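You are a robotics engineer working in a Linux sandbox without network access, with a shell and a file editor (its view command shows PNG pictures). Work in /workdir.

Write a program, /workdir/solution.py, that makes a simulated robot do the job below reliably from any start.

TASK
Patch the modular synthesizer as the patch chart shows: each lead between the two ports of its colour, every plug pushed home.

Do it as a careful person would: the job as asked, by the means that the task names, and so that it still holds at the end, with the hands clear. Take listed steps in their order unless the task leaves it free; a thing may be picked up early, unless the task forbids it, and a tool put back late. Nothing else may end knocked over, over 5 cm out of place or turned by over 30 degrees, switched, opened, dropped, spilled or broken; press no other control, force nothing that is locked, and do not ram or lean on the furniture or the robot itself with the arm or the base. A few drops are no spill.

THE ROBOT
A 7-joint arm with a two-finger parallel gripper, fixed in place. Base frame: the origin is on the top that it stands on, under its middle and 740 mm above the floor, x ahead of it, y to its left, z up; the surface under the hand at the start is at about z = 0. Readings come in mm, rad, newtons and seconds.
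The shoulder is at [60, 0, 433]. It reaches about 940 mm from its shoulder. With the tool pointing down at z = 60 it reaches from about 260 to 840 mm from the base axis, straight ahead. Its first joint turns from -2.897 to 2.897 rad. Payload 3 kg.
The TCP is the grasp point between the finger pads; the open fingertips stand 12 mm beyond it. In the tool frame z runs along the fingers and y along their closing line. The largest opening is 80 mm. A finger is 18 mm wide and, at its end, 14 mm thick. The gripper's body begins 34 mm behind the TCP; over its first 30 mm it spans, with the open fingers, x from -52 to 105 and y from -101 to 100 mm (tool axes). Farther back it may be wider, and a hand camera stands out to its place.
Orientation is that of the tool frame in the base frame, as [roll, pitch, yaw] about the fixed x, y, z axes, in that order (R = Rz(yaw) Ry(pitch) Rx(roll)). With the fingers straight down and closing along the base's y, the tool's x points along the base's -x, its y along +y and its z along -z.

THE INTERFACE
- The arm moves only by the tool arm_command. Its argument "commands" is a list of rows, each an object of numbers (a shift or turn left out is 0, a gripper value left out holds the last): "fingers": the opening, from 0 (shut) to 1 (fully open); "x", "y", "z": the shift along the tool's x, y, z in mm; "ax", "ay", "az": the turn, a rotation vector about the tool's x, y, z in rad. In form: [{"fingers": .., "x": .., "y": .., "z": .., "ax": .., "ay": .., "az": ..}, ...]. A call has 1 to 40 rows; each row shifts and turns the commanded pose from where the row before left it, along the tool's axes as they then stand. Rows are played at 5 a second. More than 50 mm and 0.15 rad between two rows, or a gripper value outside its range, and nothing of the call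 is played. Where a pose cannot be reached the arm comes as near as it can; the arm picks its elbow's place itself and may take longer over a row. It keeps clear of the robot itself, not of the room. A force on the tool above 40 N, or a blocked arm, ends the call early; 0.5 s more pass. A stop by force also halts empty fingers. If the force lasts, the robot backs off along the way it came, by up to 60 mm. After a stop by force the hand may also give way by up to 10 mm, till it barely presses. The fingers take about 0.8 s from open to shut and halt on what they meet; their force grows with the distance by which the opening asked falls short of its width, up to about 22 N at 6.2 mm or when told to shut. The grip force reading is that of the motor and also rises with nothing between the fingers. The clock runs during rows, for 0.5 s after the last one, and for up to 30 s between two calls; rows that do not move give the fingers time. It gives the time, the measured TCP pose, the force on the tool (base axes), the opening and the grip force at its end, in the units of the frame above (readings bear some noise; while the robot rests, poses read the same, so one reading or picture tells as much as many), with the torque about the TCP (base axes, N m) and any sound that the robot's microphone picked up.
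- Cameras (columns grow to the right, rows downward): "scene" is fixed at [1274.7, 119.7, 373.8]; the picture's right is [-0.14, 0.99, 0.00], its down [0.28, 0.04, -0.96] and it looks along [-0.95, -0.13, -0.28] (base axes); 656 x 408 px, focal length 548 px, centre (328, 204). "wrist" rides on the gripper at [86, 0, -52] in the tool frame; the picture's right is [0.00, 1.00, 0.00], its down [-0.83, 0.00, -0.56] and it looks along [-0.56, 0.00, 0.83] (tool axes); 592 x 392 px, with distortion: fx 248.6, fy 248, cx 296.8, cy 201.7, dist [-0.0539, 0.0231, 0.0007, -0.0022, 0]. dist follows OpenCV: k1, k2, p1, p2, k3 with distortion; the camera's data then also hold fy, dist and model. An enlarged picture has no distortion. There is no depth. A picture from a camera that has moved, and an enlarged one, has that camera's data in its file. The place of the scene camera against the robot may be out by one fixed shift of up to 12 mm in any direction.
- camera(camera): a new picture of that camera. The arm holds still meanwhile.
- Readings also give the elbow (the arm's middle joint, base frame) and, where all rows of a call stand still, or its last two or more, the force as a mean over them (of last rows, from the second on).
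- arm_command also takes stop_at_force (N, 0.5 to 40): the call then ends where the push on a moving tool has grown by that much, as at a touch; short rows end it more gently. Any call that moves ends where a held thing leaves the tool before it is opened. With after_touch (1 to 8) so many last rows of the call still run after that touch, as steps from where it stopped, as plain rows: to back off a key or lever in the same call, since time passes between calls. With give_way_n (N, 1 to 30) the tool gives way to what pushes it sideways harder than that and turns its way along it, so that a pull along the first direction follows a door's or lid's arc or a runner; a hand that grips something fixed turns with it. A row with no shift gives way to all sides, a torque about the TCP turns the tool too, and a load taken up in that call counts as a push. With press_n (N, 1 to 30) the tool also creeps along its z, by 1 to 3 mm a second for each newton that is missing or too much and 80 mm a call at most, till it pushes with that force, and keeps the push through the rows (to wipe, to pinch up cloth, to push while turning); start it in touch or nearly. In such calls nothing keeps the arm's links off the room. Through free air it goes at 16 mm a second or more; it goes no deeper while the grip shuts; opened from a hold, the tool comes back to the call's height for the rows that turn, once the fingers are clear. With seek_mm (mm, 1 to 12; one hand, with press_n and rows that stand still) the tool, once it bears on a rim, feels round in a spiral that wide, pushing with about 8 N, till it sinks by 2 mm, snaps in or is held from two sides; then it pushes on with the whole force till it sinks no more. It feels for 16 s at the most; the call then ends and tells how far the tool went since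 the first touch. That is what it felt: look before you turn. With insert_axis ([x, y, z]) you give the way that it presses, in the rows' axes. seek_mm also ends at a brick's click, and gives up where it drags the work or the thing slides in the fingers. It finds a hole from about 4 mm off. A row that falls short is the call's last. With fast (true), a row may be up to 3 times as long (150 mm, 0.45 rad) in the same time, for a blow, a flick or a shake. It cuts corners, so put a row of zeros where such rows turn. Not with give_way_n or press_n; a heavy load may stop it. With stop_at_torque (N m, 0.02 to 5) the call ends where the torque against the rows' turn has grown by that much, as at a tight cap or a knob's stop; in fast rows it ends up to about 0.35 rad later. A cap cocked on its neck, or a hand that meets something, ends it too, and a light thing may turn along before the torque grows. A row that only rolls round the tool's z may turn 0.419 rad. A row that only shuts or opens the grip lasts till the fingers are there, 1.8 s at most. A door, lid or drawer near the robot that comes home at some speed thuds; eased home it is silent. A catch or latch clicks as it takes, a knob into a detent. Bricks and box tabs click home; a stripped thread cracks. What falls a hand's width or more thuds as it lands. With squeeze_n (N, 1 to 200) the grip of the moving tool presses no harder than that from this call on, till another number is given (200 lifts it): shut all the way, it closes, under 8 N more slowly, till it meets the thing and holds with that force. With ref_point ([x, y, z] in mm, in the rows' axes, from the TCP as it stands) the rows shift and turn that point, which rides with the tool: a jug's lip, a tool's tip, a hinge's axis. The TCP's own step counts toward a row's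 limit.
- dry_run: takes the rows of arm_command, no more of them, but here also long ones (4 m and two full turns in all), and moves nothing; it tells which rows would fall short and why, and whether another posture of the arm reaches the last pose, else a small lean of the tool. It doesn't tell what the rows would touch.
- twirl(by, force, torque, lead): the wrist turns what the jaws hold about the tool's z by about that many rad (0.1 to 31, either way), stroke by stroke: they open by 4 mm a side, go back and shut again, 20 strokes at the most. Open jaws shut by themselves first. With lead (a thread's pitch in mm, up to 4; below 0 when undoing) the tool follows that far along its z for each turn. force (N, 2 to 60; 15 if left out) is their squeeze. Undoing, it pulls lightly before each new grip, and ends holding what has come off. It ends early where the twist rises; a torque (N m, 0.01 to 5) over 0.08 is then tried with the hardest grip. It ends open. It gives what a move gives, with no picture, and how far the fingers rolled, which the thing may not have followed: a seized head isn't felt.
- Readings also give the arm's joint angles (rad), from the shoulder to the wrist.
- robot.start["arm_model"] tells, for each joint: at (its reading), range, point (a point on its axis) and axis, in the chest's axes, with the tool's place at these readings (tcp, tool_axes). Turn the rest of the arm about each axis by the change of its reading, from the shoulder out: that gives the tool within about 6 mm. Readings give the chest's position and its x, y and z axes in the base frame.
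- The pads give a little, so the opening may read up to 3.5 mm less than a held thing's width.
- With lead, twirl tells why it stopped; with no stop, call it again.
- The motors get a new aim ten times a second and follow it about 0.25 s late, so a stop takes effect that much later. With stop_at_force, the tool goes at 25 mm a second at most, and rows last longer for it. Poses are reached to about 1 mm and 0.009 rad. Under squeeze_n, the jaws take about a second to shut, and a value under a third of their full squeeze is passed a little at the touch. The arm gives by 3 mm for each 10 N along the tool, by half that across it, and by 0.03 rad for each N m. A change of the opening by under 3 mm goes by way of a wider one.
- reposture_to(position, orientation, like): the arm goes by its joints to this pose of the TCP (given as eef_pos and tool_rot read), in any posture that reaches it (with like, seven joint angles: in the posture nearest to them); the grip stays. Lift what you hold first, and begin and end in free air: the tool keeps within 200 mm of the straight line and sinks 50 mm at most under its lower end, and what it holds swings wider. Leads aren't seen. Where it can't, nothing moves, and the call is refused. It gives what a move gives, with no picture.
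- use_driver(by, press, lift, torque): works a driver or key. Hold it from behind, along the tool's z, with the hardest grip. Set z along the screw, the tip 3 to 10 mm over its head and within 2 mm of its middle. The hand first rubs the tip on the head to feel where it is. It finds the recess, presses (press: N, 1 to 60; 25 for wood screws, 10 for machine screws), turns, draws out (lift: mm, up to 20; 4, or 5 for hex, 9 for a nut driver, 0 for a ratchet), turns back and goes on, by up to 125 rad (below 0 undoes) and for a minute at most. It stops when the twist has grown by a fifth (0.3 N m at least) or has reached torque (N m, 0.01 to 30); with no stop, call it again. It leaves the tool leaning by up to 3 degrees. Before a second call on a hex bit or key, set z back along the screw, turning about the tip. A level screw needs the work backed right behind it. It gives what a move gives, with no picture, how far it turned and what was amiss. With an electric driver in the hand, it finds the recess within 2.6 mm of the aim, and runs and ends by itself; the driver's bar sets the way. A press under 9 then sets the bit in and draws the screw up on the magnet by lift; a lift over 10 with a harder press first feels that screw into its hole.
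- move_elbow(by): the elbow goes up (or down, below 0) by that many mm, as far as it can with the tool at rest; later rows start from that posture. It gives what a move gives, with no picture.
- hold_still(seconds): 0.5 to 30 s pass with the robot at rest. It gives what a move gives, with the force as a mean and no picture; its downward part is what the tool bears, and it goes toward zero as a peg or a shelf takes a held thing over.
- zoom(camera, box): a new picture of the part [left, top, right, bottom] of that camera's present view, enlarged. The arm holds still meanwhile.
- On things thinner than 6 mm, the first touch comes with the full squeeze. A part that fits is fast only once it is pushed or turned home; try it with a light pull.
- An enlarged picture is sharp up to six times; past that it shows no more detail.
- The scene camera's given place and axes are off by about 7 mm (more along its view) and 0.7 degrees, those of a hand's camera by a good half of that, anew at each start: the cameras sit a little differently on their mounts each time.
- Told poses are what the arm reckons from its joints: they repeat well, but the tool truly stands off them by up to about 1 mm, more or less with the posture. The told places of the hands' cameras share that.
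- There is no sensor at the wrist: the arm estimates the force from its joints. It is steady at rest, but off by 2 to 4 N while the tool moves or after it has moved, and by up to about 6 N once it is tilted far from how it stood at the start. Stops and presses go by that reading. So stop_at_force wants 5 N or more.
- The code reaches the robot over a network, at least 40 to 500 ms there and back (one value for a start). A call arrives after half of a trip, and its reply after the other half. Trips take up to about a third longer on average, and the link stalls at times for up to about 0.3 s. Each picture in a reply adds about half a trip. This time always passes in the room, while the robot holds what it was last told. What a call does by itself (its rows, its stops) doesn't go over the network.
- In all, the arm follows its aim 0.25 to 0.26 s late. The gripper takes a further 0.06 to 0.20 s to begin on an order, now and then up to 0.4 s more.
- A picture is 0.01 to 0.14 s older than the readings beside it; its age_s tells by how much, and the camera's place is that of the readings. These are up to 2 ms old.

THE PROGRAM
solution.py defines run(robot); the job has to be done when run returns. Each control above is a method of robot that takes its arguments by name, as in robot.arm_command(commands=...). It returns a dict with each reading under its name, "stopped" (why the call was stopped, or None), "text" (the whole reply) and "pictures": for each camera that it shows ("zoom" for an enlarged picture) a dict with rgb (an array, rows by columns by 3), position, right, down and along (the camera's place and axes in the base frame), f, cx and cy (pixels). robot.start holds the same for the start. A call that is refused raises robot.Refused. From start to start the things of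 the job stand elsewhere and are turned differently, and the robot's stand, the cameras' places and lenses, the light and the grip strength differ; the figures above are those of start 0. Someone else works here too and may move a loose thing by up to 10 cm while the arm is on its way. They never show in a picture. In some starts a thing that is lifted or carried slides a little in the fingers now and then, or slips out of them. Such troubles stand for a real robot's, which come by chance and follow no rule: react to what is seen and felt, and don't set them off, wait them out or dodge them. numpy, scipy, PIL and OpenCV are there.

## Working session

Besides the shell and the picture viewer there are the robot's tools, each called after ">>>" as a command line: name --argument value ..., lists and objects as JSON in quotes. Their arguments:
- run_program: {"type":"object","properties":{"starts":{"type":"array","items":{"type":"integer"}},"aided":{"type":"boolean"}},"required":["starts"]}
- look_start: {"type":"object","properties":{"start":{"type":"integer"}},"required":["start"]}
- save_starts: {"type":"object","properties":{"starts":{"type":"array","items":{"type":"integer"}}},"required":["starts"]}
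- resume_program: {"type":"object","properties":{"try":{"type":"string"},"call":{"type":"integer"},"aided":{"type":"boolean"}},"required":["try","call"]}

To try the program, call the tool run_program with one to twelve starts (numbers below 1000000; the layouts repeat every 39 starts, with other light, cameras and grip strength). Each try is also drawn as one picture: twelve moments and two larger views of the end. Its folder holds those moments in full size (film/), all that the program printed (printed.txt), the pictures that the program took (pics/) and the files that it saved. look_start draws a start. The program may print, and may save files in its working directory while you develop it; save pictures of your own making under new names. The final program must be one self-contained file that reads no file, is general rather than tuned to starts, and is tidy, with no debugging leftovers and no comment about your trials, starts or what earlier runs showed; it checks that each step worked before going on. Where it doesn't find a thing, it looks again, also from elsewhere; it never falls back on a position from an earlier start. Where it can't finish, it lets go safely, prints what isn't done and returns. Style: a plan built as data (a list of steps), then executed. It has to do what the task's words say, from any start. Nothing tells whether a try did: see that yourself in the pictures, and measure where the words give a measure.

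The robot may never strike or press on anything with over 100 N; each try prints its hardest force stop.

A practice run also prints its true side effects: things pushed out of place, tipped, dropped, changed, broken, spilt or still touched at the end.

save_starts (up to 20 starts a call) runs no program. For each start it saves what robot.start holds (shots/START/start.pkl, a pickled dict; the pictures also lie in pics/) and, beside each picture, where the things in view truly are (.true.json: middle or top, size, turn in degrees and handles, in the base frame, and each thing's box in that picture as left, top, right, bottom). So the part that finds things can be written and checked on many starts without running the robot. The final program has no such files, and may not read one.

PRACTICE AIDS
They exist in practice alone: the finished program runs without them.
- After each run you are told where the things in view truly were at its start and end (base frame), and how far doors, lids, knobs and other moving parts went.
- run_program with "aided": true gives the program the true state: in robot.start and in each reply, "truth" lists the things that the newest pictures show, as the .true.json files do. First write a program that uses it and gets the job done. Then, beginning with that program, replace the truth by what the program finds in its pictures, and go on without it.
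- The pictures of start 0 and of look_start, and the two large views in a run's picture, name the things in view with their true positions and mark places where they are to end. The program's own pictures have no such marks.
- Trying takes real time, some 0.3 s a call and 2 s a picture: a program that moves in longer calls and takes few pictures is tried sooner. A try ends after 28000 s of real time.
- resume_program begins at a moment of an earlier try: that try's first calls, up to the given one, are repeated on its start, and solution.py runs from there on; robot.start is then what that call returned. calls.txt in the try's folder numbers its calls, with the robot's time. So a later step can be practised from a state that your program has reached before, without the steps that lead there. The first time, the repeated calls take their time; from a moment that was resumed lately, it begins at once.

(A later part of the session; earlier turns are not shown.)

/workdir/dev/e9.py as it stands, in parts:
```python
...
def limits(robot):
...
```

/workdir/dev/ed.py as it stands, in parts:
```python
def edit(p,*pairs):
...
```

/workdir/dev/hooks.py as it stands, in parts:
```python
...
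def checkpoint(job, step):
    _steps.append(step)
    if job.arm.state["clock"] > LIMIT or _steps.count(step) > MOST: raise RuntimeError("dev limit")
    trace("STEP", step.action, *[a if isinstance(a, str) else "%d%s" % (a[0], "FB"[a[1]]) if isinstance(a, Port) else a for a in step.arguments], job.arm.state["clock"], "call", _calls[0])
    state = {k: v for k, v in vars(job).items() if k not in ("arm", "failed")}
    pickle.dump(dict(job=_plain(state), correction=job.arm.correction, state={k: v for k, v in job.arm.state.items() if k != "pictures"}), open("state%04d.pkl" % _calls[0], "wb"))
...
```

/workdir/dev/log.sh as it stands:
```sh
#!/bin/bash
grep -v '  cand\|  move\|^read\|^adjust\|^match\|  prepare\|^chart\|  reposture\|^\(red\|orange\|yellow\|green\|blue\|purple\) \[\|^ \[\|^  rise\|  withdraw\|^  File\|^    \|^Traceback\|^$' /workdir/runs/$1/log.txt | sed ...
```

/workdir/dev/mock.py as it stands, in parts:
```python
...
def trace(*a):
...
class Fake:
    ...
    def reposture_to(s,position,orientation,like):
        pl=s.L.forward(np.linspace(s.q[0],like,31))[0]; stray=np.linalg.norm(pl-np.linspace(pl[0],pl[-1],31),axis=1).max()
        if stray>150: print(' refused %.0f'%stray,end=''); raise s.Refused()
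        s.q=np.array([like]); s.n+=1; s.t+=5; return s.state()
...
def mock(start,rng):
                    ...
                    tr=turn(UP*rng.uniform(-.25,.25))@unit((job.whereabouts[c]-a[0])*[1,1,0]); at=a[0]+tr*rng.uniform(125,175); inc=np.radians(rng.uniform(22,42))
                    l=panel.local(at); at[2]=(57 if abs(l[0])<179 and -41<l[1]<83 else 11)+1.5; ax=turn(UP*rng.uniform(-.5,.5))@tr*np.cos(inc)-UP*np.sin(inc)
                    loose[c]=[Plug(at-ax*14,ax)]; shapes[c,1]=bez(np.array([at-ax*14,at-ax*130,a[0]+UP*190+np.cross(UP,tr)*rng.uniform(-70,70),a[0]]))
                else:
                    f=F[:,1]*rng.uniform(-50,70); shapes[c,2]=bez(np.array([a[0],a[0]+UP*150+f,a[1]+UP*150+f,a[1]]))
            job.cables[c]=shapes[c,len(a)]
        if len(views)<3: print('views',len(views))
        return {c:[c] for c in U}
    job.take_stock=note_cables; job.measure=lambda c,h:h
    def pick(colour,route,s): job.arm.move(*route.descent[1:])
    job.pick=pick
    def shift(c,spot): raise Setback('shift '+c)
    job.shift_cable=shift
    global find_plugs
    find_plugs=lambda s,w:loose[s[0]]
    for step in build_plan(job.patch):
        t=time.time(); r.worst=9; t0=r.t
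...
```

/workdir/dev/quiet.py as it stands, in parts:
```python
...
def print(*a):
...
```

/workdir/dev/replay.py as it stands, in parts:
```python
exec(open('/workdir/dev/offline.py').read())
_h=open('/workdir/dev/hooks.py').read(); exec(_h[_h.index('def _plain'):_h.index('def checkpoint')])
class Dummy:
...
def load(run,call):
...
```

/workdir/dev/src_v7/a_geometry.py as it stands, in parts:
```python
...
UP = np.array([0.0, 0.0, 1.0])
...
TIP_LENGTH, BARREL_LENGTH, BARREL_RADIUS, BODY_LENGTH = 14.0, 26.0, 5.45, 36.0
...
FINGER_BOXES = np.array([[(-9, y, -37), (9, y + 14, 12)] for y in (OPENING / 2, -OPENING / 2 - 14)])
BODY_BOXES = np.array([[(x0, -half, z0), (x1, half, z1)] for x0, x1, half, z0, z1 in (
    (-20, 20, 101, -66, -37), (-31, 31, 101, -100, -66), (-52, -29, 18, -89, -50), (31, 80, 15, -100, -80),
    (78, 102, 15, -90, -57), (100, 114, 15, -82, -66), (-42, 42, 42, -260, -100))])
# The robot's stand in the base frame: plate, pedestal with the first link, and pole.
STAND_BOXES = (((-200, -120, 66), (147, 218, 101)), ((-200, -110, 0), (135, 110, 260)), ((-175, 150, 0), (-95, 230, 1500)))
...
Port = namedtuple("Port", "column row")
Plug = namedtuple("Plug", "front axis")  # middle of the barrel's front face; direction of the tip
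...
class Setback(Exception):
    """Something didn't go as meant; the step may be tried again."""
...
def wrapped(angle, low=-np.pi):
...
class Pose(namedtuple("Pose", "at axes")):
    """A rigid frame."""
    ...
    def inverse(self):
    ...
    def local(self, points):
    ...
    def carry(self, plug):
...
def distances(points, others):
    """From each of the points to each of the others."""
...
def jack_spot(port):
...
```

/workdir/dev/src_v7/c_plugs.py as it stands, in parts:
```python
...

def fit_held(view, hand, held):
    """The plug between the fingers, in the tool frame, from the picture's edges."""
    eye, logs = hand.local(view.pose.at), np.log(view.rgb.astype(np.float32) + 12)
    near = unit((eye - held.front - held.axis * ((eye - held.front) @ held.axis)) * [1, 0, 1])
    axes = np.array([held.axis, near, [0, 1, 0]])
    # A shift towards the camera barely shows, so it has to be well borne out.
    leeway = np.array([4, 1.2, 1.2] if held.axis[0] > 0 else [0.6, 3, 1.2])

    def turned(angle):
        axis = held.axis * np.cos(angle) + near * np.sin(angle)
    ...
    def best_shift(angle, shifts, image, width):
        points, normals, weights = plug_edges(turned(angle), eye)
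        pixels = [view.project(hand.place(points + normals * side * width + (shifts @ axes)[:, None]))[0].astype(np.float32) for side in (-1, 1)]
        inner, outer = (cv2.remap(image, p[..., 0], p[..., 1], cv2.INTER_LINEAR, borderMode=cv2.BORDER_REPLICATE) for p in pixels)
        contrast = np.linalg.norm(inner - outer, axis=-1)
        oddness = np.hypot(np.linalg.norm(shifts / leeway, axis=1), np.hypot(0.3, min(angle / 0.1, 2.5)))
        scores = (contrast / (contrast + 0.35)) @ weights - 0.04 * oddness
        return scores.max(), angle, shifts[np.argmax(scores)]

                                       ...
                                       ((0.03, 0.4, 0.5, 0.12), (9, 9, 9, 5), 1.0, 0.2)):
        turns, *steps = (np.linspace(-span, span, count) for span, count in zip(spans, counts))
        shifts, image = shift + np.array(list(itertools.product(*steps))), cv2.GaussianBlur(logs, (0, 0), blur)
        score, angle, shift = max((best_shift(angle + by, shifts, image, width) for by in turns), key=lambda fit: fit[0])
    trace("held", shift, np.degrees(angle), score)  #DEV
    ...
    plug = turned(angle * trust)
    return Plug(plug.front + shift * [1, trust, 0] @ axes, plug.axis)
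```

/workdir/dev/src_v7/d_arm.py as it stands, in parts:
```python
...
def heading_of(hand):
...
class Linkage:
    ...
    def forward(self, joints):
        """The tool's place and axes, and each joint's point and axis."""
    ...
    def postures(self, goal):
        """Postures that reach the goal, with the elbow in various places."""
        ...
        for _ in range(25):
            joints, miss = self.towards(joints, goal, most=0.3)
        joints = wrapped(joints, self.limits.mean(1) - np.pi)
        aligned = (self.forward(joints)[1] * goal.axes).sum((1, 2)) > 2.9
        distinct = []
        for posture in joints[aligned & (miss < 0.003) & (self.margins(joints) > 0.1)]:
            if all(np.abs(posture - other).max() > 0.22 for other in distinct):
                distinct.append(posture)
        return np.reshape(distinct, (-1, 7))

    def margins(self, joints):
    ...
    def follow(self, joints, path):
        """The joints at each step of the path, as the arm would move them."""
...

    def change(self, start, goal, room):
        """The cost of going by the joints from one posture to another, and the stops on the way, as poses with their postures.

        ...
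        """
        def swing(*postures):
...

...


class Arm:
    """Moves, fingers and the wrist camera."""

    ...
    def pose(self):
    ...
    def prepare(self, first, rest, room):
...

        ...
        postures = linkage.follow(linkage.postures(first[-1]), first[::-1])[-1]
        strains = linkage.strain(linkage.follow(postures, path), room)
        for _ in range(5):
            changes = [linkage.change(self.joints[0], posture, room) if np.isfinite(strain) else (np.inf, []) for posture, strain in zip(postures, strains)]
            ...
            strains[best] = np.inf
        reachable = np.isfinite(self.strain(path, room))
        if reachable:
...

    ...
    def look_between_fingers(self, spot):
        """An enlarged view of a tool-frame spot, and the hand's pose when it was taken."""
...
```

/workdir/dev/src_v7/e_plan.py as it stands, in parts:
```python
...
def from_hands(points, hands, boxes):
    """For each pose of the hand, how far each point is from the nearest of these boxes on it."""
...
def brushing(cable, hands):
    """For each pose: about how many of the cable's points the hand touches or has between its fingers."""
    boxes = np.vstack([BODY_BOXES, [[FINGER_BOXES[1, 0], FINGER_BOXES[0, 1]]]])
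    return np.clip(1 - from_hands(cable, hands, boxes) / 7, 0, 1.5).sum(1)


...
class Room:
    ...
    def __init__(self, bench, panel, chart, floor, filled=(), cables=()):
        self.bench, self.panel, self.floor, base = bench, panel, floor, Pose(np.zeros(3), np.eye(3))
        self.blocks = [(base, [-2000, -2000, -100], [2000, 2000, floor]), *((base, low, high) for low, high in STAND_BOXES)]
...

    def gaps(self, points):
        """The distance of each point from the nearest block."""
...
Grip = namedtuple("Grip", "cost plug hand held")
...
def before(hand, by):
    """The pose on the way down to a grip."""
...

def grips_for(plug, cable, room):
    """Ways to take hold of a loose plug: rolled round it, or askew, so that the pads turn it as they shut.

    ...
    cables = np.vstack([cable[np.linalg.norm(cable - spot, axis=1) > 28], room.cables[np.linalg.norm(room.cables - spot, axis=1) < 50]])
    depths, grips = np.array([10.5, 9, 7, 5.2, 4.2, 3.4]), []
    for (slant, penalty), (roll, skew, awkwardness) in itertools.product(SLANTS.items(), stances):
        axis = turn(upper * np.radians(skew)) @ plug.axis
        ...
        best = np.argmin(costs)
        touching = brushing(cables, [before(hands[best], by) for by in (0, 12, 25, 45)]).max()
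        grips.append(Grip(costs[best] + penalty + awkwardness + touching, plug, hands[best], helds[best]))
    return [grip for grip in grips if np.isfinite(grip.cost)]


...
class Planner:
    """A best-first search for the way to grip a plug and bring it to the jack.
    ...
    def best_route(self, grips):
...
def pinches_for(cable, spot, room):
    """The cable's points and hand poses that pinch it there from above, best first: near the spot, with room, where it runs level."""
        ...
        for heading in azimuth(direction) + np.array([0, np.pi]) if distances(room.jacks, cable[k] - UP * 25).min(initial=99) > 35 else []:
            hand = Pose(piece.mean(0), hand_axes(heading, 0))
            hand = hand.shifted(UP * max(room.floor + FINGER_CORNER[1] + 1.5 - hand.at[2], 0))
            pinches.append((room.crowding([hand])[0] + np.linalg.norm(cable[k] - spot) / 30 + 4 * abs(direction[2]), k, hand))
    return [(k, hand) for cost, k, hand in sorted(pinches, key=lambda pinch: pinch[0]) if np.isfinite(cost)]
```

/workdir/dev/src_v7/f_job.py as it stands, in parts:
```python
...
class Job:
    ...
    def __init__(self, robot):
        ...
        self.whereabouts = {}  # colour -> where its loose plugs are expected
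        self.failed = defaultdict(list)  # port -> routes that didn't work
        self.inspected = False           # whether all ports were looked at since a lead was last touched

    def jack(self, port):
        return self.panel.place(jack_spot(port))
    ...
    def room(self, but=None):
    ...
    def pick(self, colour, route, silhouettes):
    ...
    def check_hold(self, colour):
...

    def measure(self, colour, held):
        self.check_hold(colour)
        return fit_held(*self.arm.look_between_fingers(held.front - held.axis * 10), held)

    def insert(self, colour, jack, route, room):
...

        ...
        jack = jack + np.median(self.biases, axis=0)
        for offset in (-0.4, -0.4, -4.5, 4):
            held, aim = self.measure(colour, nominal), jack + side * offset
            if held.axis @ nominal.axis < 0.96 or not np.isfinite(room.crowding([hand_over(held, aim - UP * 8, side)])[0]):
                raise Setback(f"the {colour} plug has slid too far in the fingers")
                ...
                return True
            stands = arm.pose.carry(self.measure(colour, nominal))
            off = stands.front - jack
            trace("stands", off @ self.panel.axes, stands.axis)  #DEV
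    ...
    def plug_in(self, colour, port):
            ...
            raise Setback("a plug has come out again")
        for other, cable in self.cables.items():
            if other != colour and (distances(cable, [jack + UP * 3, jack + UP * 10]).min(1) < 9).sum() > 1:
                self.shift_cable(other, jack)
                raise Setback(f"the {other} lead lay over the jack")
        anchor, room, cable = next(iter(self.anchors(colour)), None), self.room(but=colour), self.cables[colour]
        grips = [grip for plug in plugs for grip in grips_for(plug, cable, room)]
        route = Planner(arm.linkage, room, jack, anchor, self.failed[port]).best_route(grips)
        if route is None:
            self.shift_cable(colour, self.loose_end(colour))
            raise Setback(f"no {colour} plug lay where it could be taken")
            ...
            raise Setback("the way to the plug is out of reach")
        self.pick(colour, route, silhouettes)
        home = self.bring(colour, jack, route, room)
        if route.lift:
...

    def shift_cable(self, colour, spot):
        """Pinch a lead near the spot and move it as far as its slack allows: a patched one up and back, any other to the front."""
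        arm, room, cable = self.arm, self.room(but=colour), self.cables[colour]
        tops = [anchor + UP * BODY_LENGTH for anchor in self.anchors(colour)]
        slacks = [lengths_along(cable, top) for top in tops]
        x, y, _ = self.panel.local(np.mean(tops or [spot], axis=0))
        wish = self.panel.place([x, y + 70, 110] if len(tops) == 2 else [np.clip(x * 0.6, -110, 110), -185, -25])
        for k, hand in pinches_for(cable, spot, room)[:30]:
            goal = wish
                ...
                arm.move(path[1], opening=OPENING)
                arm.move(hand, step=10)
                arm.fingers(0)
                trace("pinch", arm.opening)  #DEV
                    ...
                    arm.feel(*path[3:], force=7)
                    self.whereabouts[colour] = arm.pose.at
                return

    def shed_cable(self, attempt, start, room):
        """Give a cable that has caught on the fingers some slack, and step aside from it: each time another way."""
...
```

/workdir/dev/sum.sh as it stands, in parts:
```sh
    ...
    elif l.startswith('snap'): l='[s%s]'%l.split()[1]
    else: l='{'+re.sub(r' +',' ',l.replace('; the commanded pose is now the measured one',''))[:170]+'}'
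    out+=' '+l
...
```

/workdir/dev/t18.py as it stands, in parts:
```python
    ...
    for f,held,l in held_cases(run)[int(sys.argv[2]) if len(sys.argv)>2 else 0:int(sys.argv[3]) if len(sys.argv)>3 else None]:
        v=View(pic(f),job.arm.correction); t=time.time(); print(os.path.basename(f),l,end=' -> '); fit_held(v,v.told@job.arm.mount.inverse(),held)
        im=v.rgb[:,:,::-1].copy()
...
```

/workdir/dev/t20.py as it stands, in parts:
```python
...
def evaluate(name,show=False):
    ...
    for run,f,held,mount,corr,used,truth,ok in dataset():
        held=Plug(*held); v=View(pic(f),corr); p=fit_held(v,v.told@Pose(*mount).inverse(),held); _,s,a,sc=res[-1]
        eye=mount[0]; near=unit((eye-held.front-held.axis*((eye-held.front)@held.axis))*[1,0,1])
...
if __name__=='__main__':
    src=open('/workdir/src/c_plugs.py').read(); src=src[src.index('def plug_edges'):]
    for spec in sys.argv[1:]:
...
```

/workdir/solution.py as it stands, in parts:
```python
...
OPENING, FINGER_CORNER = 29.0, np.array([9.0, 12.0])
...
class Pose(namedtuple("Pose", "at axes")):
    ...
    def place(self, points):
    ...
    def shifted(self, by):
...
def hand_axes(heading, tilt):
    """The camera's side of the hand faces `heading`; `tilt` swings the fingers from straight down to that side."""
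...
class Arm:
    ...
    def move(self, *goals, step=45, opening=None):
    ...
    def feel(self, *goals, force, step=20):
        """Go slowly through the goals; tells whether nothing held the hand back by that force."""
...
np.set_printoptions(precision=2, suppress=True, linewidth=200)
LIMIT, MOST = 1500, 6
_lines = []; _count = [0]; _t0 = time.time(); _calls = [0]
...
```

```bash
cd /workdir; awk '/STEP plug_in red 0F/{f=1} f&&/^held|^press|^seek|^stands|^pick|^grip|^route|^follow|MOVED/{print} /STEP plug_in red 1F/{exit}' runs/025_start21/log.txt | sed 's/stopped in row 3: //; s/; the commanded pose is now the measured one//; s/the tool went since the first touch//' | cut -c1-170; echo; awk '/STEP plug_in yellow 1B/{f=1} f&&/^held|^press|^seek|^stands|^pick|^grip|^route|^follow|MOVED/{print} /STEP plug_in yellow 3F/{exit}' runs/025_start16/log.txt | sed 's/stopped in row 3: //; s/; the commanded pose is now the measured one//; s/the tool went since the first touch//' | cut -c1-170; python3 dev/t18.py 025_start21 10 16 >/dev/null; cp view/m.png /tmp/a.png; python3 dev/t18.py 025_start16 7 13 > /dev/null; python3 dev/mont.py view/m.png 1 0 /tmp/a.png view/m.png
```

```text
follow 0.856
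route slant 40 skew -0 lean 70 cost 8.2 grip 3.4 n 203 via [  51. -159.   74.] [  9. -29.  28.]
pick red [ 65.63 -73.74 -40.1 ] [-0.01  1.    0.02] refit [-0.11  0.03 -0.75] [1.   0.96 1.   1.  ] held [ 4.15  0.   22.38]
grip 9.4 [ 0.69  0.23 -0.38]
held [-2.35 -1.36  0.66] -1.719 0.508
press 11 4.5 None [': [2.8, -4.4, -3.1]'] 9.7 [1.6, -0.7, 8.2]
seek [ 1.18  5.29 10.99] False bias [ 0.66 -1.44  0.  ]
held [-2.55  0.3   0.32] 1.862 0.366
stands [-0.08  5.75 11.21] [ 0.03  0.02 -1.  ]
held [-2.95 -0.47  0.26] 4.011 0.374
press 11 4.5 None [': [4.5, -3.0, -0.8]'] 9.7 [3.7, 2.4, 6.5]
seek [-0.3   5.15 10.99] False bias [ 0.66 -1.44  0.  ]
held [-2.25 -0.38  0.74] -3.008 0.39
stands [ 0.61  4.81 10.31] [-0.05 -0.02 -1.  ]
held [-2.65  0.38  0.52] 30.224 0.387
follow 0.851
route slant 36 skew -0 lean 90 cost 11.3 grip 6.0 n 155 via [  48. -178.   74.] [  8. -29.  28.]
pick red [ 58.14 -76.92 -40.55] [-0.59  0.81 -0.03] refit [ 0.04 -0.16 -0.29] [1. 1. 1. 1.] held [ 3.09  0.   22.86]
grip 9.7 [-0.33  0.08  0.03]
held [-1.44 -0.97  0.6 ] 3.724 0.578
press 11 4.5 it sank and bears again, or is held from two sides [': [0.5, 0.3, -6.1]', 'heard: snap'] 9.7 [2.2, -1.4, 1.7]
seek [0.03 0.07 0.41] True bias [ 0.66 -1.44  0.  ]

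follow 0.862
route slant 43 skew -0 lean 40 cost 4.2 grip 1.7 n 77 via [ -35. -163.   74.] [ -6. -29.  28.]
pick yellow [-199.03  -74.29  -40.55] [-0.01  1.   -0.01] refit [-0.22  0.1  -0.3 ] [0.96 1.   0.88 1.  ] held [ 4.92  0.   21.94]
grip 9.9 [ 0.42 -0.64 -0.34]
held [-1.12 -0.18 -0.06] -0.286 0.591
press 11 4.5 it sank and bears again, or is held from two sides [': [-2.0, 2.9, -8.3]'] 9.9 [1.1, -0.6, 1.7]
press 18 1 None [': [0.0, 0.1, -2.1]'] 9.9 [-0.5, -0.6, 7.2]
seek [ 1.89 -4.16  4.16] False bias [ 0.62 -0.27  0.  ]
held [-8.46  0.96 -0.34] 56.58 0.258
stands [-8.24  7.67 18.8 ] [ 0.52 -0.63 -0.57]
held [-1.54 -0.13 -0.06] -2.865 0.47
press 11 4.5 None [': [3.3, 3.9, -2.7]'] 9.9 [-4.2, 3.1, 7.2]
seek [-3.85 -3.84 11.99] False bias [ 0.62 -0.27  0.  ]
held [-1.85 -0.05 -0.08] 0.716 0.376
stands [-4.17 -3.46 12.32] [ 0.01 -0.02 -1.  ]
held [-1.84  0.07 -0.08] 0.0 0.454
press 11 4.5 None [': [-3.9, -1.3, -0.6]'] 9.9 [2.4, -2.3, 7.7]
seek [ 7.34 -3.25 11.94] False bias [ 0.62 -0.27  0.  ]
held [-2.45 -0.43 -0.08] 0.716 0.391
stands [ 7.41 -3.33 12.56] [ 0.01 -0.01 -1.  ]
held [-2.05 -0.25 -0.14] -1.289 0.421
press 11 4.5 None [': [-3.7, -1.5, -0.2]'] 9.9 [0.5, -2.4, 6.8]
seek [ 0.35  3.93 11.55] False bias [ 0.62 -0.27  0.  ]
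held [-2.25 -0.1  -0.26] 25.783 0.449
stands [-4.46  9.68 13.56] [ 0.29 -0.35 -0.89]
follow 0.855
route slant 40 skew -12 lean 80 cost 6.1 grip 2.2 n 104 via [  -1. -188.   74.] [ -0. -30.  28.]
pick yellow [-203.66  -74.7   -40.65] [-0.57  0.8  -0.19] refit [-0.65  0.2   0.44] [1.   1.   0.96 0.79] held [ 5.32  0.   20.98]
grip 9.9 [-0.49  0.54  1.05]
held [ 0.72 -0.68 -0.4 ] 0.716 0.521
press 11 4.5 it sank and bears again, or is held from two sides [': [0.7, 0.3, -6.0]', 'heard: snap'] 9.9 [-0.3, 0.0, 1.1]
seek [ 0.28 -0.52  1.02] True bias [ 0.62 -0.27  0.  ]
```

View /workdir/view/m.png

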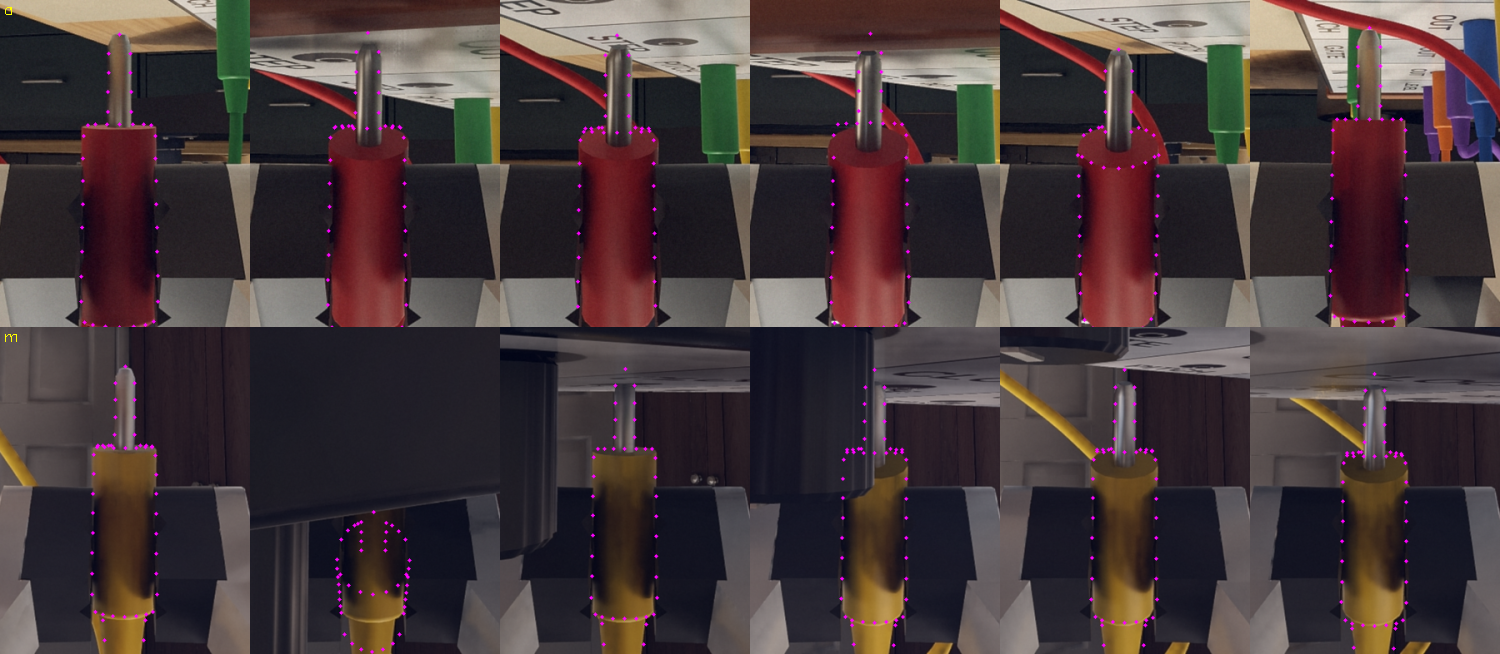

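```bash
cd /workdir; python3 - <<'EOF'
exec(open('dev/ed.py').read())
edit('src/c_plugs.py',('def fit_held(view, hand, held):\n    """The plug between the fingers, in the tool frame, from the picture\'s edges."""',
 'def fit_held(view, hand, held, pressed):\n    """The plug between the fingers, in the tool frame, and how well the picture\'s edges bear it out."""'),
 ("- 0.04 * oddness","- (0.02 if pressed else 0.04) * oddness"),
 ("    return Plug(plug.front + shift * [1, trust, 0] @ axes, plug.axis)","    return Plug(plug.front + shift * [1, trust, 0] @ axes, plug.axis), score"))
edit('src/d_arm.py',
(("    def change(self, start, goal, room):","class Arm:"),
'''    def strays(self, postures):
        """The joints on the way through these postures, and how far the tool is from a straight line at each."""
        track = np.vstack([np.linspace(a, b, 36 // (len(postures) - 1)) for a, b in zip(postures, postures[1:])])
        places = self.forward(track)[0]
        return track, places - np.linspace(places[0], places[-1], len(track))

    def stops_between(self, start, goal):
        """Postures to stop at on the way from one to another, where the tool would else swing far out."""
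        if np.linalg.norm(self.strays([start, goal])[1], axis=1).max() < 80:
            return []
        even = np.linspace(start, goal, 4)[1:3].ravel()
        bounds = np.minimum(np.tile(self.limits[:, 0] + 0.1, 2), even - 0.01), np.maximum(np.tile(self.limits[:, 1] - 0.1, 2), even + 0.01)
        fit = least_squares(lambda x: np.r_[self.strays([start, x[:7], x[7:], goal])[1].ravel() / 200, x - even], even, bounds=bounds, max_nfev=12)
        return [fit.x[:7], fit.x[7:]]


'''),
('''        return np.reshape(distinct, (-1, 7))''','''        return np.reshape(distinct, (-1, 7))'''),
('''        joints = wrapped(joints, self.limits.mean(1) - np.pi)
        aligned = (self.forward(joints)[1] * goal.axes).sum((1, 2)) > 2.9
        distinct = []
        for posture in joints[aligned & (miss < 0.003) & (self.margins(joints) > 0.1)]:
''','''        joints = joints[((self.forward(joints)[1] * goal.axes).sum((1, 2)) > 2.9) & (miss < 0.003)]
        flipped = joints * [1, -1, 1, 1, 1, 1, 1] + [np.pi, 0, np.pi, 0, 0, 0, 0]  # the same, with the shoulder turned round
        joints, distinct = wrapped(np.vstack([joints, flipped]), self.limits.mean(1) - np.pi), []
        for posture in joints[self.margins(joints) > 0.1]:
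'''),
(("        strains = linkage.strain(linkage.follow(postures, path), room)\n","        reachable = np.isfinite"),
'''        strays = [np.linalg.norm(linkage.strays([self.joints[0], posture])[1], axis=1).max() for posture in postures]
        costs = linkage.strain(linkage.follow(postures, path), room) + 0.7 + (np.minimum(strays, 200) / 120) ** 2
        trace("  prepare", self.strain(path, room), np.sort(costs)[:3], np.isfinite(costs).sum())  #DEV
        for k in np.argsort(costs)[:8]:
            if not costs[k] < self.strain(path, room):
                break
            stops = linkage.stops_between(self.joints[0], postures[k])
            strain = linkage.strain(linkage.strays([self.joints[0], *stops, postures[k]])[0][:, None], room, from_here=True)[0]
            poses = [Pose(*(part[0] for part in linkage.forward(stop[None])[:2])) for stop in stops]
            if costs[k] + strain / 2 < self.strain(path, room) and all(map(self.reposture, poses + [hub], stops + [postures[k]])):
                return True
'''))
edit('src/f_job.py',
('''    def measure(self, colour, held):
        self.check_hold(colour)
        return fit_held(*self.arm.look_between_fingers(held.front - held.axis * 10), held)
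''','''    def measure(self, colour, held, pressed):
        self.check_hold(colour)
        return fit_held(*self.arm.look_between_fingers(held.front - held.axis * 10), held, pressed)
'''),
('''        for offset in (-0.4, -0.4, -4.5, 4):
            held, aim = self.measure(colour, nominal), jack + side * offset
''','''        for attempt, offset in enumerate((-0.4, -0.4, -4.5, 4)):
            (held, _), aim = self.measure(colour, nominal, attempt > 0), jack + side * offset
'''),
('''            stands = arm.pose.carry(self.measure(colour, nominal))
''','''            seen, score = self.measure(colour, nominal, True)
            stands = arm.pose.carry(seen if score > 0.36 else held)  # the case may hide a plug that is half in
'''),
("        self.failed = defaultdict(list)  # port -> routes that didn't work\n","        self.failed = defaultdict(list)  # port -> routes that didn't work\n        self.fumbles = Counter()         # colour -> how often its plug wasn't caught, as the lead lies now\n        self.clearings = Counter()       # port -> how often another lead was to be moved off it\n"),
('''        for other, cable in self.cables.items():
            if other != colour and (distances(cable, [jack + UP * 3, jack + UP * 10]).min(1) < 9).sum() > 1:
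                self.shift_cable(other, jack)
                raise Setback(f"the {other} lead lay over the jack")
''','''        for other, cable in self.cables.items():
            if other != colour and (distances(cable, [jack + UP * 3, jack + UP * 10]).min(1) < 9).sum() > 1:
                self.clearings[port] += 1
                if self.clearings[port] % 3 and self.shift_cable(other, jack):
                    raise Setback(f"the {other} lead lay over the jack")
'''),
('''        grips = [grip for plug in plugs for grip in grips_for(plug, cable, room)]
        route = Planner(arm.linkage, room, jack, anchor, self.failed[port]).best_route(grips)
        if route is None:
''','''        grips = [grip for plug in plugs for grip in grips_for(plug, cable, room, [other for other in plugs if other is not plug])]
        route = Planner(arm.linkage, room, jack, anchor, self.failed[port]).best_route(grips if self.fumbles[colour] < 2 else [])
        if route is None:
            self.fumbles[colour] = 0
'''),
('''        self.pick(colour, route, silhouettes)
''','''        self.fumbles[colour] += 1
        self.pick(colour, route, silhouettes)
        self.fumbles[colour] = 0
'''),
('''a patched one up and back, any other to the front."""''','''a patched one up and back, any other to the front.

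        Tells whether the hand found a way to it.
        """'''),
('''                    self.whereabouts[colour] = arm.pose.at
                return
''','''                    self.whereabouts[colour] = arm.pose.at
                return True
        return False
'''))
edit('src/e_plan.py',("def grips_for(plug, cable, room):","def grips_for(plug, cable, room, neighbours):"),
("    depths, grips = np.array([10.5, 9, 7, 5.2, 4.2, 3.4]), []\n","    barrels = np.reshape([other.front - other.axis * back for other in neighbours for back in range(2, 30, 5)], (-1, 3))\n    depths, grips = np.array([10.5, 9, 7, 5.2, 4.2, 3.4]), []\n"),
('''        touching = brushing(cables, [before(hands[best], by) for by in (0, 12, 25, 45)]).max()
        grips.append(Grip(costs[best] + penalty + awkwardness + touching, plug, hands[best], helds[best]))
''','''        descent = [before(hands[best], by) for by in (0, 12, 25, 45)]
        if from_hands(barrels, descent, SPAN_BOXES).min(initial=99) > BARREL_RADIUS - 2:
            grips.append(Grip(costs[best] + penalty + awkwardness + brushing(cables, descent).max(), plug, hands[best], helds[best]))
'''),
('''    boxes = np.vstack([BODY_BOXES, [[FINGER_BOXES[1, 0], FINGER_BOXES[0, 1]]]])
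    return np.clip(1 - from_hands(cable, hands, boxes) / 7''','''    return np.clip(1 - from_hands(cable, hands, SPAN_BOXES) / 7'''))
edit('src/a_geometry.py',("# The robot's stand in the base frame","SPAN_BOXES = np.vstack([BODY_BOXES, [[FINGER_BOXES[1, 0], FINGER_BOXES[0, 1]]]])  # with the gap between the fingers\n# The robot's stand in the base frame"))
edit('dev/t18.py',("job.arm.mount.inverse(),held)","job.arm.mount.inverse(),held,True)"))
edit('dev/t20.py',("p=fit_held(v,v.told@Pose(*mount).inverse(),held)","p,_=fit_held(v,v.told@Pose(*mount).inverse(),held,False)"))
edit('dev/mock.py',("job.measure=lambda c,h:h","job.measure=lambda c,h,p:(h,1)"),("if stray>150","if stray>110"))
edit('dev/hooks.py',('if k not in ("arm", "failed")','if k not in ("arm", "failed", "fumbles", "clearings")'))
EOF
python3 dev/t18.py 025_start21 10 16 | cut -c1-120;  python3 dev/t18.py 025_start16 7 13 | cut -c1-120
cat > /tmp/v.py <<'EOF'
exec(open('/workdir/dev/replay.py').read())
job=load('025_start50',129); L=job.arm.linkage; room=job.room(but='blue')
for a,b in (([-0.12,-0.35,-0.24,2.73,0.76,1.21,0.79],[-1.88,0.98,1.89,2.53,-0.98,1.27,-3.28]),([-2.1,-0.4,2.18,1.95,0.39,1.,-1.68],[-0.49,0.27,0.74,2.02,-0.22,0.93,-1.56])):
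    t=time.time(); a,b=np.array(a),np.array(b); s=L.stops_between(a,b); tr,st=L.strays([a,*s,b]); print(s,np.linalg.norm(st,axis=1).max(),L.strain(tr[:,None],room,True),time.time()-t)
job=load('025_start19',225); job.arm.pops=0; room=job.room(but='purple'); jack=job.jack(Port(4,0)); cable=job.cables['purple']
print(job.panel.local(cable[np.argsort(np.linalg.norm(cable-jack,axis=1))[:8]]).round().tolist(), jack_spot(Port(4,0)))
ps=pinches_for(cable,jack,room); print(len(ps),[(job.panel.local(h.at).round().tolist(),round(np.degrees(wrapped(heading_of(h)-job.backwards)))) for k,h in ps[:8]])
job.arm.prepare=lambda *a:print('prepare',end=' ')
job.shift_cable('purple',jack)
EOF
python3 /tmp/v.py
```

```text
358_zoom.png held [-2.35 -1.36  0.66] -1.719 0.508 -> held [-2.35 -1.71  0.72] -1.432 0.54
363_zoom.png held [-2.55  0.3   0.32] 1.862 0.366 -> held [-2.75 -0.47  0.48] 25.64 0.425
365_zoom.png held [-2.95 -0.47  0.26] 4.011 0.374 -> held [-2.75 -0.55  0.54] 25.926 0.468
371_zoom.png held [-2.25 -0.38  0.74] -3.008 0.39 -> held [ 1.34 -2.26  0.54] 45.837 0.389
374_zoom.png held [-2.65  0.38  0.52] 30.224 0.387 -> held [-2.65  0.5   0.48] 30.224 0.44
405_zoom.png held [-1.44 -0.97  0.6 ] 3.724 0.578 -> held [-0.62  0.74  0.6 ] 14.754 0.56
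cpu 0.37279558181762695
248_zoom.png held [-1.12 -0.18 -0.06] -0.286 0.591 -> held [-1.12 -0.18 -0.06] -0.286 0.6
255_zoom.png held [-8.46  0.96 -0.34] 56.58 0.258 -> held [-8.5   0.66 -0.34] 56.58 0.326
257_zoom.png held [-1.54 -0.13 -0.06] -2.865 0.47 -> held [-1.54 -0.01 -0.06] -3.295 0.485
263_zoom.png held [-1.85 -0.05 -0.08] 0.716 0.376 -> held [-2.15 -0.12 -0.14] 22.202 0.422
265_zoom.png held [-1.84  0.07 -0.08] 0.0 0.454 -> held [-1.84 -0.1  -0.08] 0.286 0.464
270_zoom.png held [-2.45 -0.43 -0.08] 0.716 0.391 -> held [-2.15  0.22 -0.2 ] 24.78 0.522
cpu 0.3820662498474121
[array([-0.64, -0.16,  0.55,  2.39,  0.19,  1.39, -0.57]), array([-1.4 ,  0.26,  1.5 ,  2.19, -0.36,  1.58, -1.92])] 29.84371363573734 [0.2] 0.03269624710083008
[array([-1.65, -0.28,  1.84,  2.25,  0.23,  0.62, -1.64]), array([-1.03,  0.23,  1.21,  2.25, -0.04,  0.62, -1.6 ])] 50.758940341036975 [0.] 0.02482891082763672
[[78.0, -22.0, 2.0], [80.0, -24.0, 2.0], [74.0, -18.0, 2.0], [86.0, -27.0, 4.0], [85.0, -27.0, 6.0], [92.0, -28.0, 2.0], [94.0, -30.0, 5.0], [99.0, -28.0, 2.0]] [ 82.5 -19.    0. ]
0 []
```

```bash
cd /workdir; python3 - <<'EOF'
exec(open('dev/ed.py').read())
edit('src/e_plan.py',('''            hand = Pose(piece.mean(0), hand_axes(heading, 0))
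            hand = hand.shifted(UP * max(room.floor + FINGER_CORNER[1] + 1.5 - hand.at[2], 0))
''','''            hand = Pose(piece.mean(0), hand_axes(heading, 0))
            hand = hand.shifted(UP * max(FINGER_CORNER[1] + 6 - room.gaps(hand.at + UP * 5), 0))
'''),("self.bench, self.panel, self.floor, base = bench, panel, floor, Pose(np.zeros(3), np.eye(3))","self.bench, self.panel, base = bench, panel, Pose(np.zeros(3), np.eye(3))"))
edit('src/f_job.py',(("    def shift_cable(self, colour, spot):","        arm, room, cable = self.arm"),'''    def shift_cable(self, colour, spot, backwards=False):
        """Pinch a lead near the spot and move it as far as its slack allows; tells whether the hand found a way to it.

        A patched lead goes up and back or else forwards, and any other to the mat in front.
        """
'''),
("        wish = self.panel.place([x, y + 70, 110] if len(tops) == 2 else [np.clip(x * 0.6, -110, 110), -185, -25])\n",
 "        patched = [x, y + 70, 110] if backwards else [x, -100, 20]\n        wish = self.panel.place(patched if len(tops) == 2 else [np.clip(x * 0.6, -110, 110), -185, -25])\n"),
("                arm.move(hand, step=10)\n","                arm.feel(hand.shifted(-UP), force=8, step=10)\n"),
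("self.shift_cable(other, jack):","self.shift_cable(other, jack, backwards=self.clearings[port] % 3 == 2):"))
edit('dev/mock.py',("def shift(c,spot):","def shift(c,spot,**k):"))
EOF
python3 /tmp/v.py | tail -2; dev/build.sh dev "done setback snag" 025_start19 214; sed -i 's/^LIMIT, MOST = 1500, 6/LIMIT, MOST = 760, 6/' solution.py
```

```text
8 [([88.0, -27.0, 14.0], -109), ([88.0, -27.0, 14.0], 71), ([92.0, -28.0, 14.0], -105), ([80.0, -24.0, 14.0], -127), ([80.0, -24.0, 14.0], 53), ([92.0, -28.0, 14.0], 75), ([102.0, -29.0, 14.0], -88), ([102.0, -29.0, 14.0], 92)]
prepare prepare prepare prepare prepare prepare prepare prepare 1748 solution.py
```

>>> resume_program --try "025_start19" --call 214

```text
start 19: the program ran to its end; ended at 457 s after 0 calls; force stops 0; side effects: none; picture: runs/026_start19/film.png
truly, at the start (base frame, mm): red patch lead middle [546.0, -69.0, 14.0]; red plug middle [525.0, 13.0, 17.0], turned -1.0 degrees; red plug middle [569.0, 12.0, 17.0], turned -1.0 degrees; yellow patch lead middle [282.0, -65.0, 14.0]; yellow plug middle [261.0, 16.0, 17.0], turned -1.0 degrees; yellow plug middle [305.0, 16.0, 17.0], turned -1.0 degrees; green patch lead middle [634.0, -70.0, 14.0]; green plug middle [613.0, 11.0, 17.0], turned -1.0 degrees; green plug middle [657.0, 11.0, 17.0], turned -1.0 degrees; blue patch lead middle [370.0, -66.0, 14.0]; blue plug middle [349.0, 15.0, 17.0], turned -1.0 degrees; blue plug middle [393.0, 14.0, 17.0], turned -1.0 degrees; orange patch lead middle [722.0, -71.0, 14.0]; orange plug middle [701.0, 10.0, 17.0], turned -1.0 degrees; orange plug middle [745.0, 9.0, 17.0], turned -1.0 degrees; purple patch lead middle [458.0, -67.0, 14.0]
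truly, at the end (base frame, mm): red patch lead middle [546.0, -69.0, 14.0]; red plug middle [525.0, 13.0, 17.0], turned -1.0 degrees; red plug middle [569.0, 12.0, 17.0], turned -1.0 degrees; yellow patch lead middle [279.0, -61.0, 14.0]; yellow plug middle [261.0, 16.0, 17.0], turned -2.0 degrees; yellow plug middle [294.0, 23.0, 17.0], turned 0.0 degrees; green patch lead middle [633.0, -68.0, 14.0]; green plug middle [615.0, 11.0, 17.0], turned 0.0 degrees; green plug middle [654.0, 14.0, 17.0], turned -2.0 degrees; blue patch lead middle [530.0, 75.0, 80.0]; blue plug middle [503.0, -19.0, 21.0], turned 163.0 degrees; blue plug middle [477.0, 117.0, 68.0], turned 67.0 degrees; orange patch lead middle [614.0, 86.0, 146.0]; orange plug middle [587.0, 116.0, 68.0], turned 25.0 degrees; orange plug middle [642.0, 77.0, 68.0], turned 7.0 degrees; purple patch lead middle [596.0, 94.0, 81.0]
```

```bash
cd /workdir; ls runs | tail -5; ls runs/026_start19; cat runs/026_start19/log.txt | tail -30; cat runs/026_start19/printed.txt | tail -30; cat dev/build.sh; wc -l src/*
```

```text
025_start21
025_start50
025_start51
025_start77
026_start19
calls.txt
film
film.png
log.txt
printed.txt
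solution.py
start.pkl
state0214.pkl
STEP plug_in blue 4F 449.0 call 214
Traceback (most recent call last):
  File "solution.py", line 1744, in run
    _run(Counting(robot, start))
    ~~~~^^^^^^^^^^^^^^^^^^^^^^^^
  File "solution.py", line 1685, in run
    left = execute(job, build_plan(job.patch), 12)
  File "solution.py", line 1670, in execute
    checkpoint(job, step)  #DEV
    ~~~~~~~~~~^^^^^^^^^^^
  File "solution.py", line 1721, in checkpoint
    pickle.dump(dict(job=_plain(state), correction=job.arm.correction, state={k: v for k, v in job.arm.state.items() if k != "pictures"}), open("state%04d.pkl" % _calls[0], "wb"))
    ~~~~~~~~~~~^^^^^^^^^^^^^^^^^^^^^^^^^^^^^^^^^^^^^^^^^^^^^^^^^^^^^^^^^^^^^^^^^^^^^^^^^^^^^^^^^^^^^^^^^^^^^^^^^^^^^^^^^^^^^^^^^^^^^^^^^^^^^^^^^^^^^^^^^^^^^^^^^^^^^^^^^^^^^^^^^^^^
AttributeError: Can't get local object 'Job.<locals>.<lambda>'

real time 876.539
#!/bin/bash
# dev/build.sh dev "snap names" [run_folder call] | final
cd /workdir
if [ "$1" = final ]; then cat src/[a-z]_*.py | grep -v '#DEV$' > solution.py
else cat src/[a-z]_*.py dev/hooks.py > solution.py; echo "SNAPS = '$2'.split()" >> solution.py
 if [ -n "$3" ]; then echo "RESUME = ('$3', $4)" >> solution.py; else echo "RESUME = None" >> solution.py; fi; fi
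python3 -c "import ast;ast.parse(open('solution.py').read())" && wc -l solution.py
  193 src/a_geometry.py
  223 src/b_panel.py
  225 src/c_plugs.py
  290 src/d_arm.py
  319 src/e_plan.py
  439 src/f_job.py
 1689 total
```

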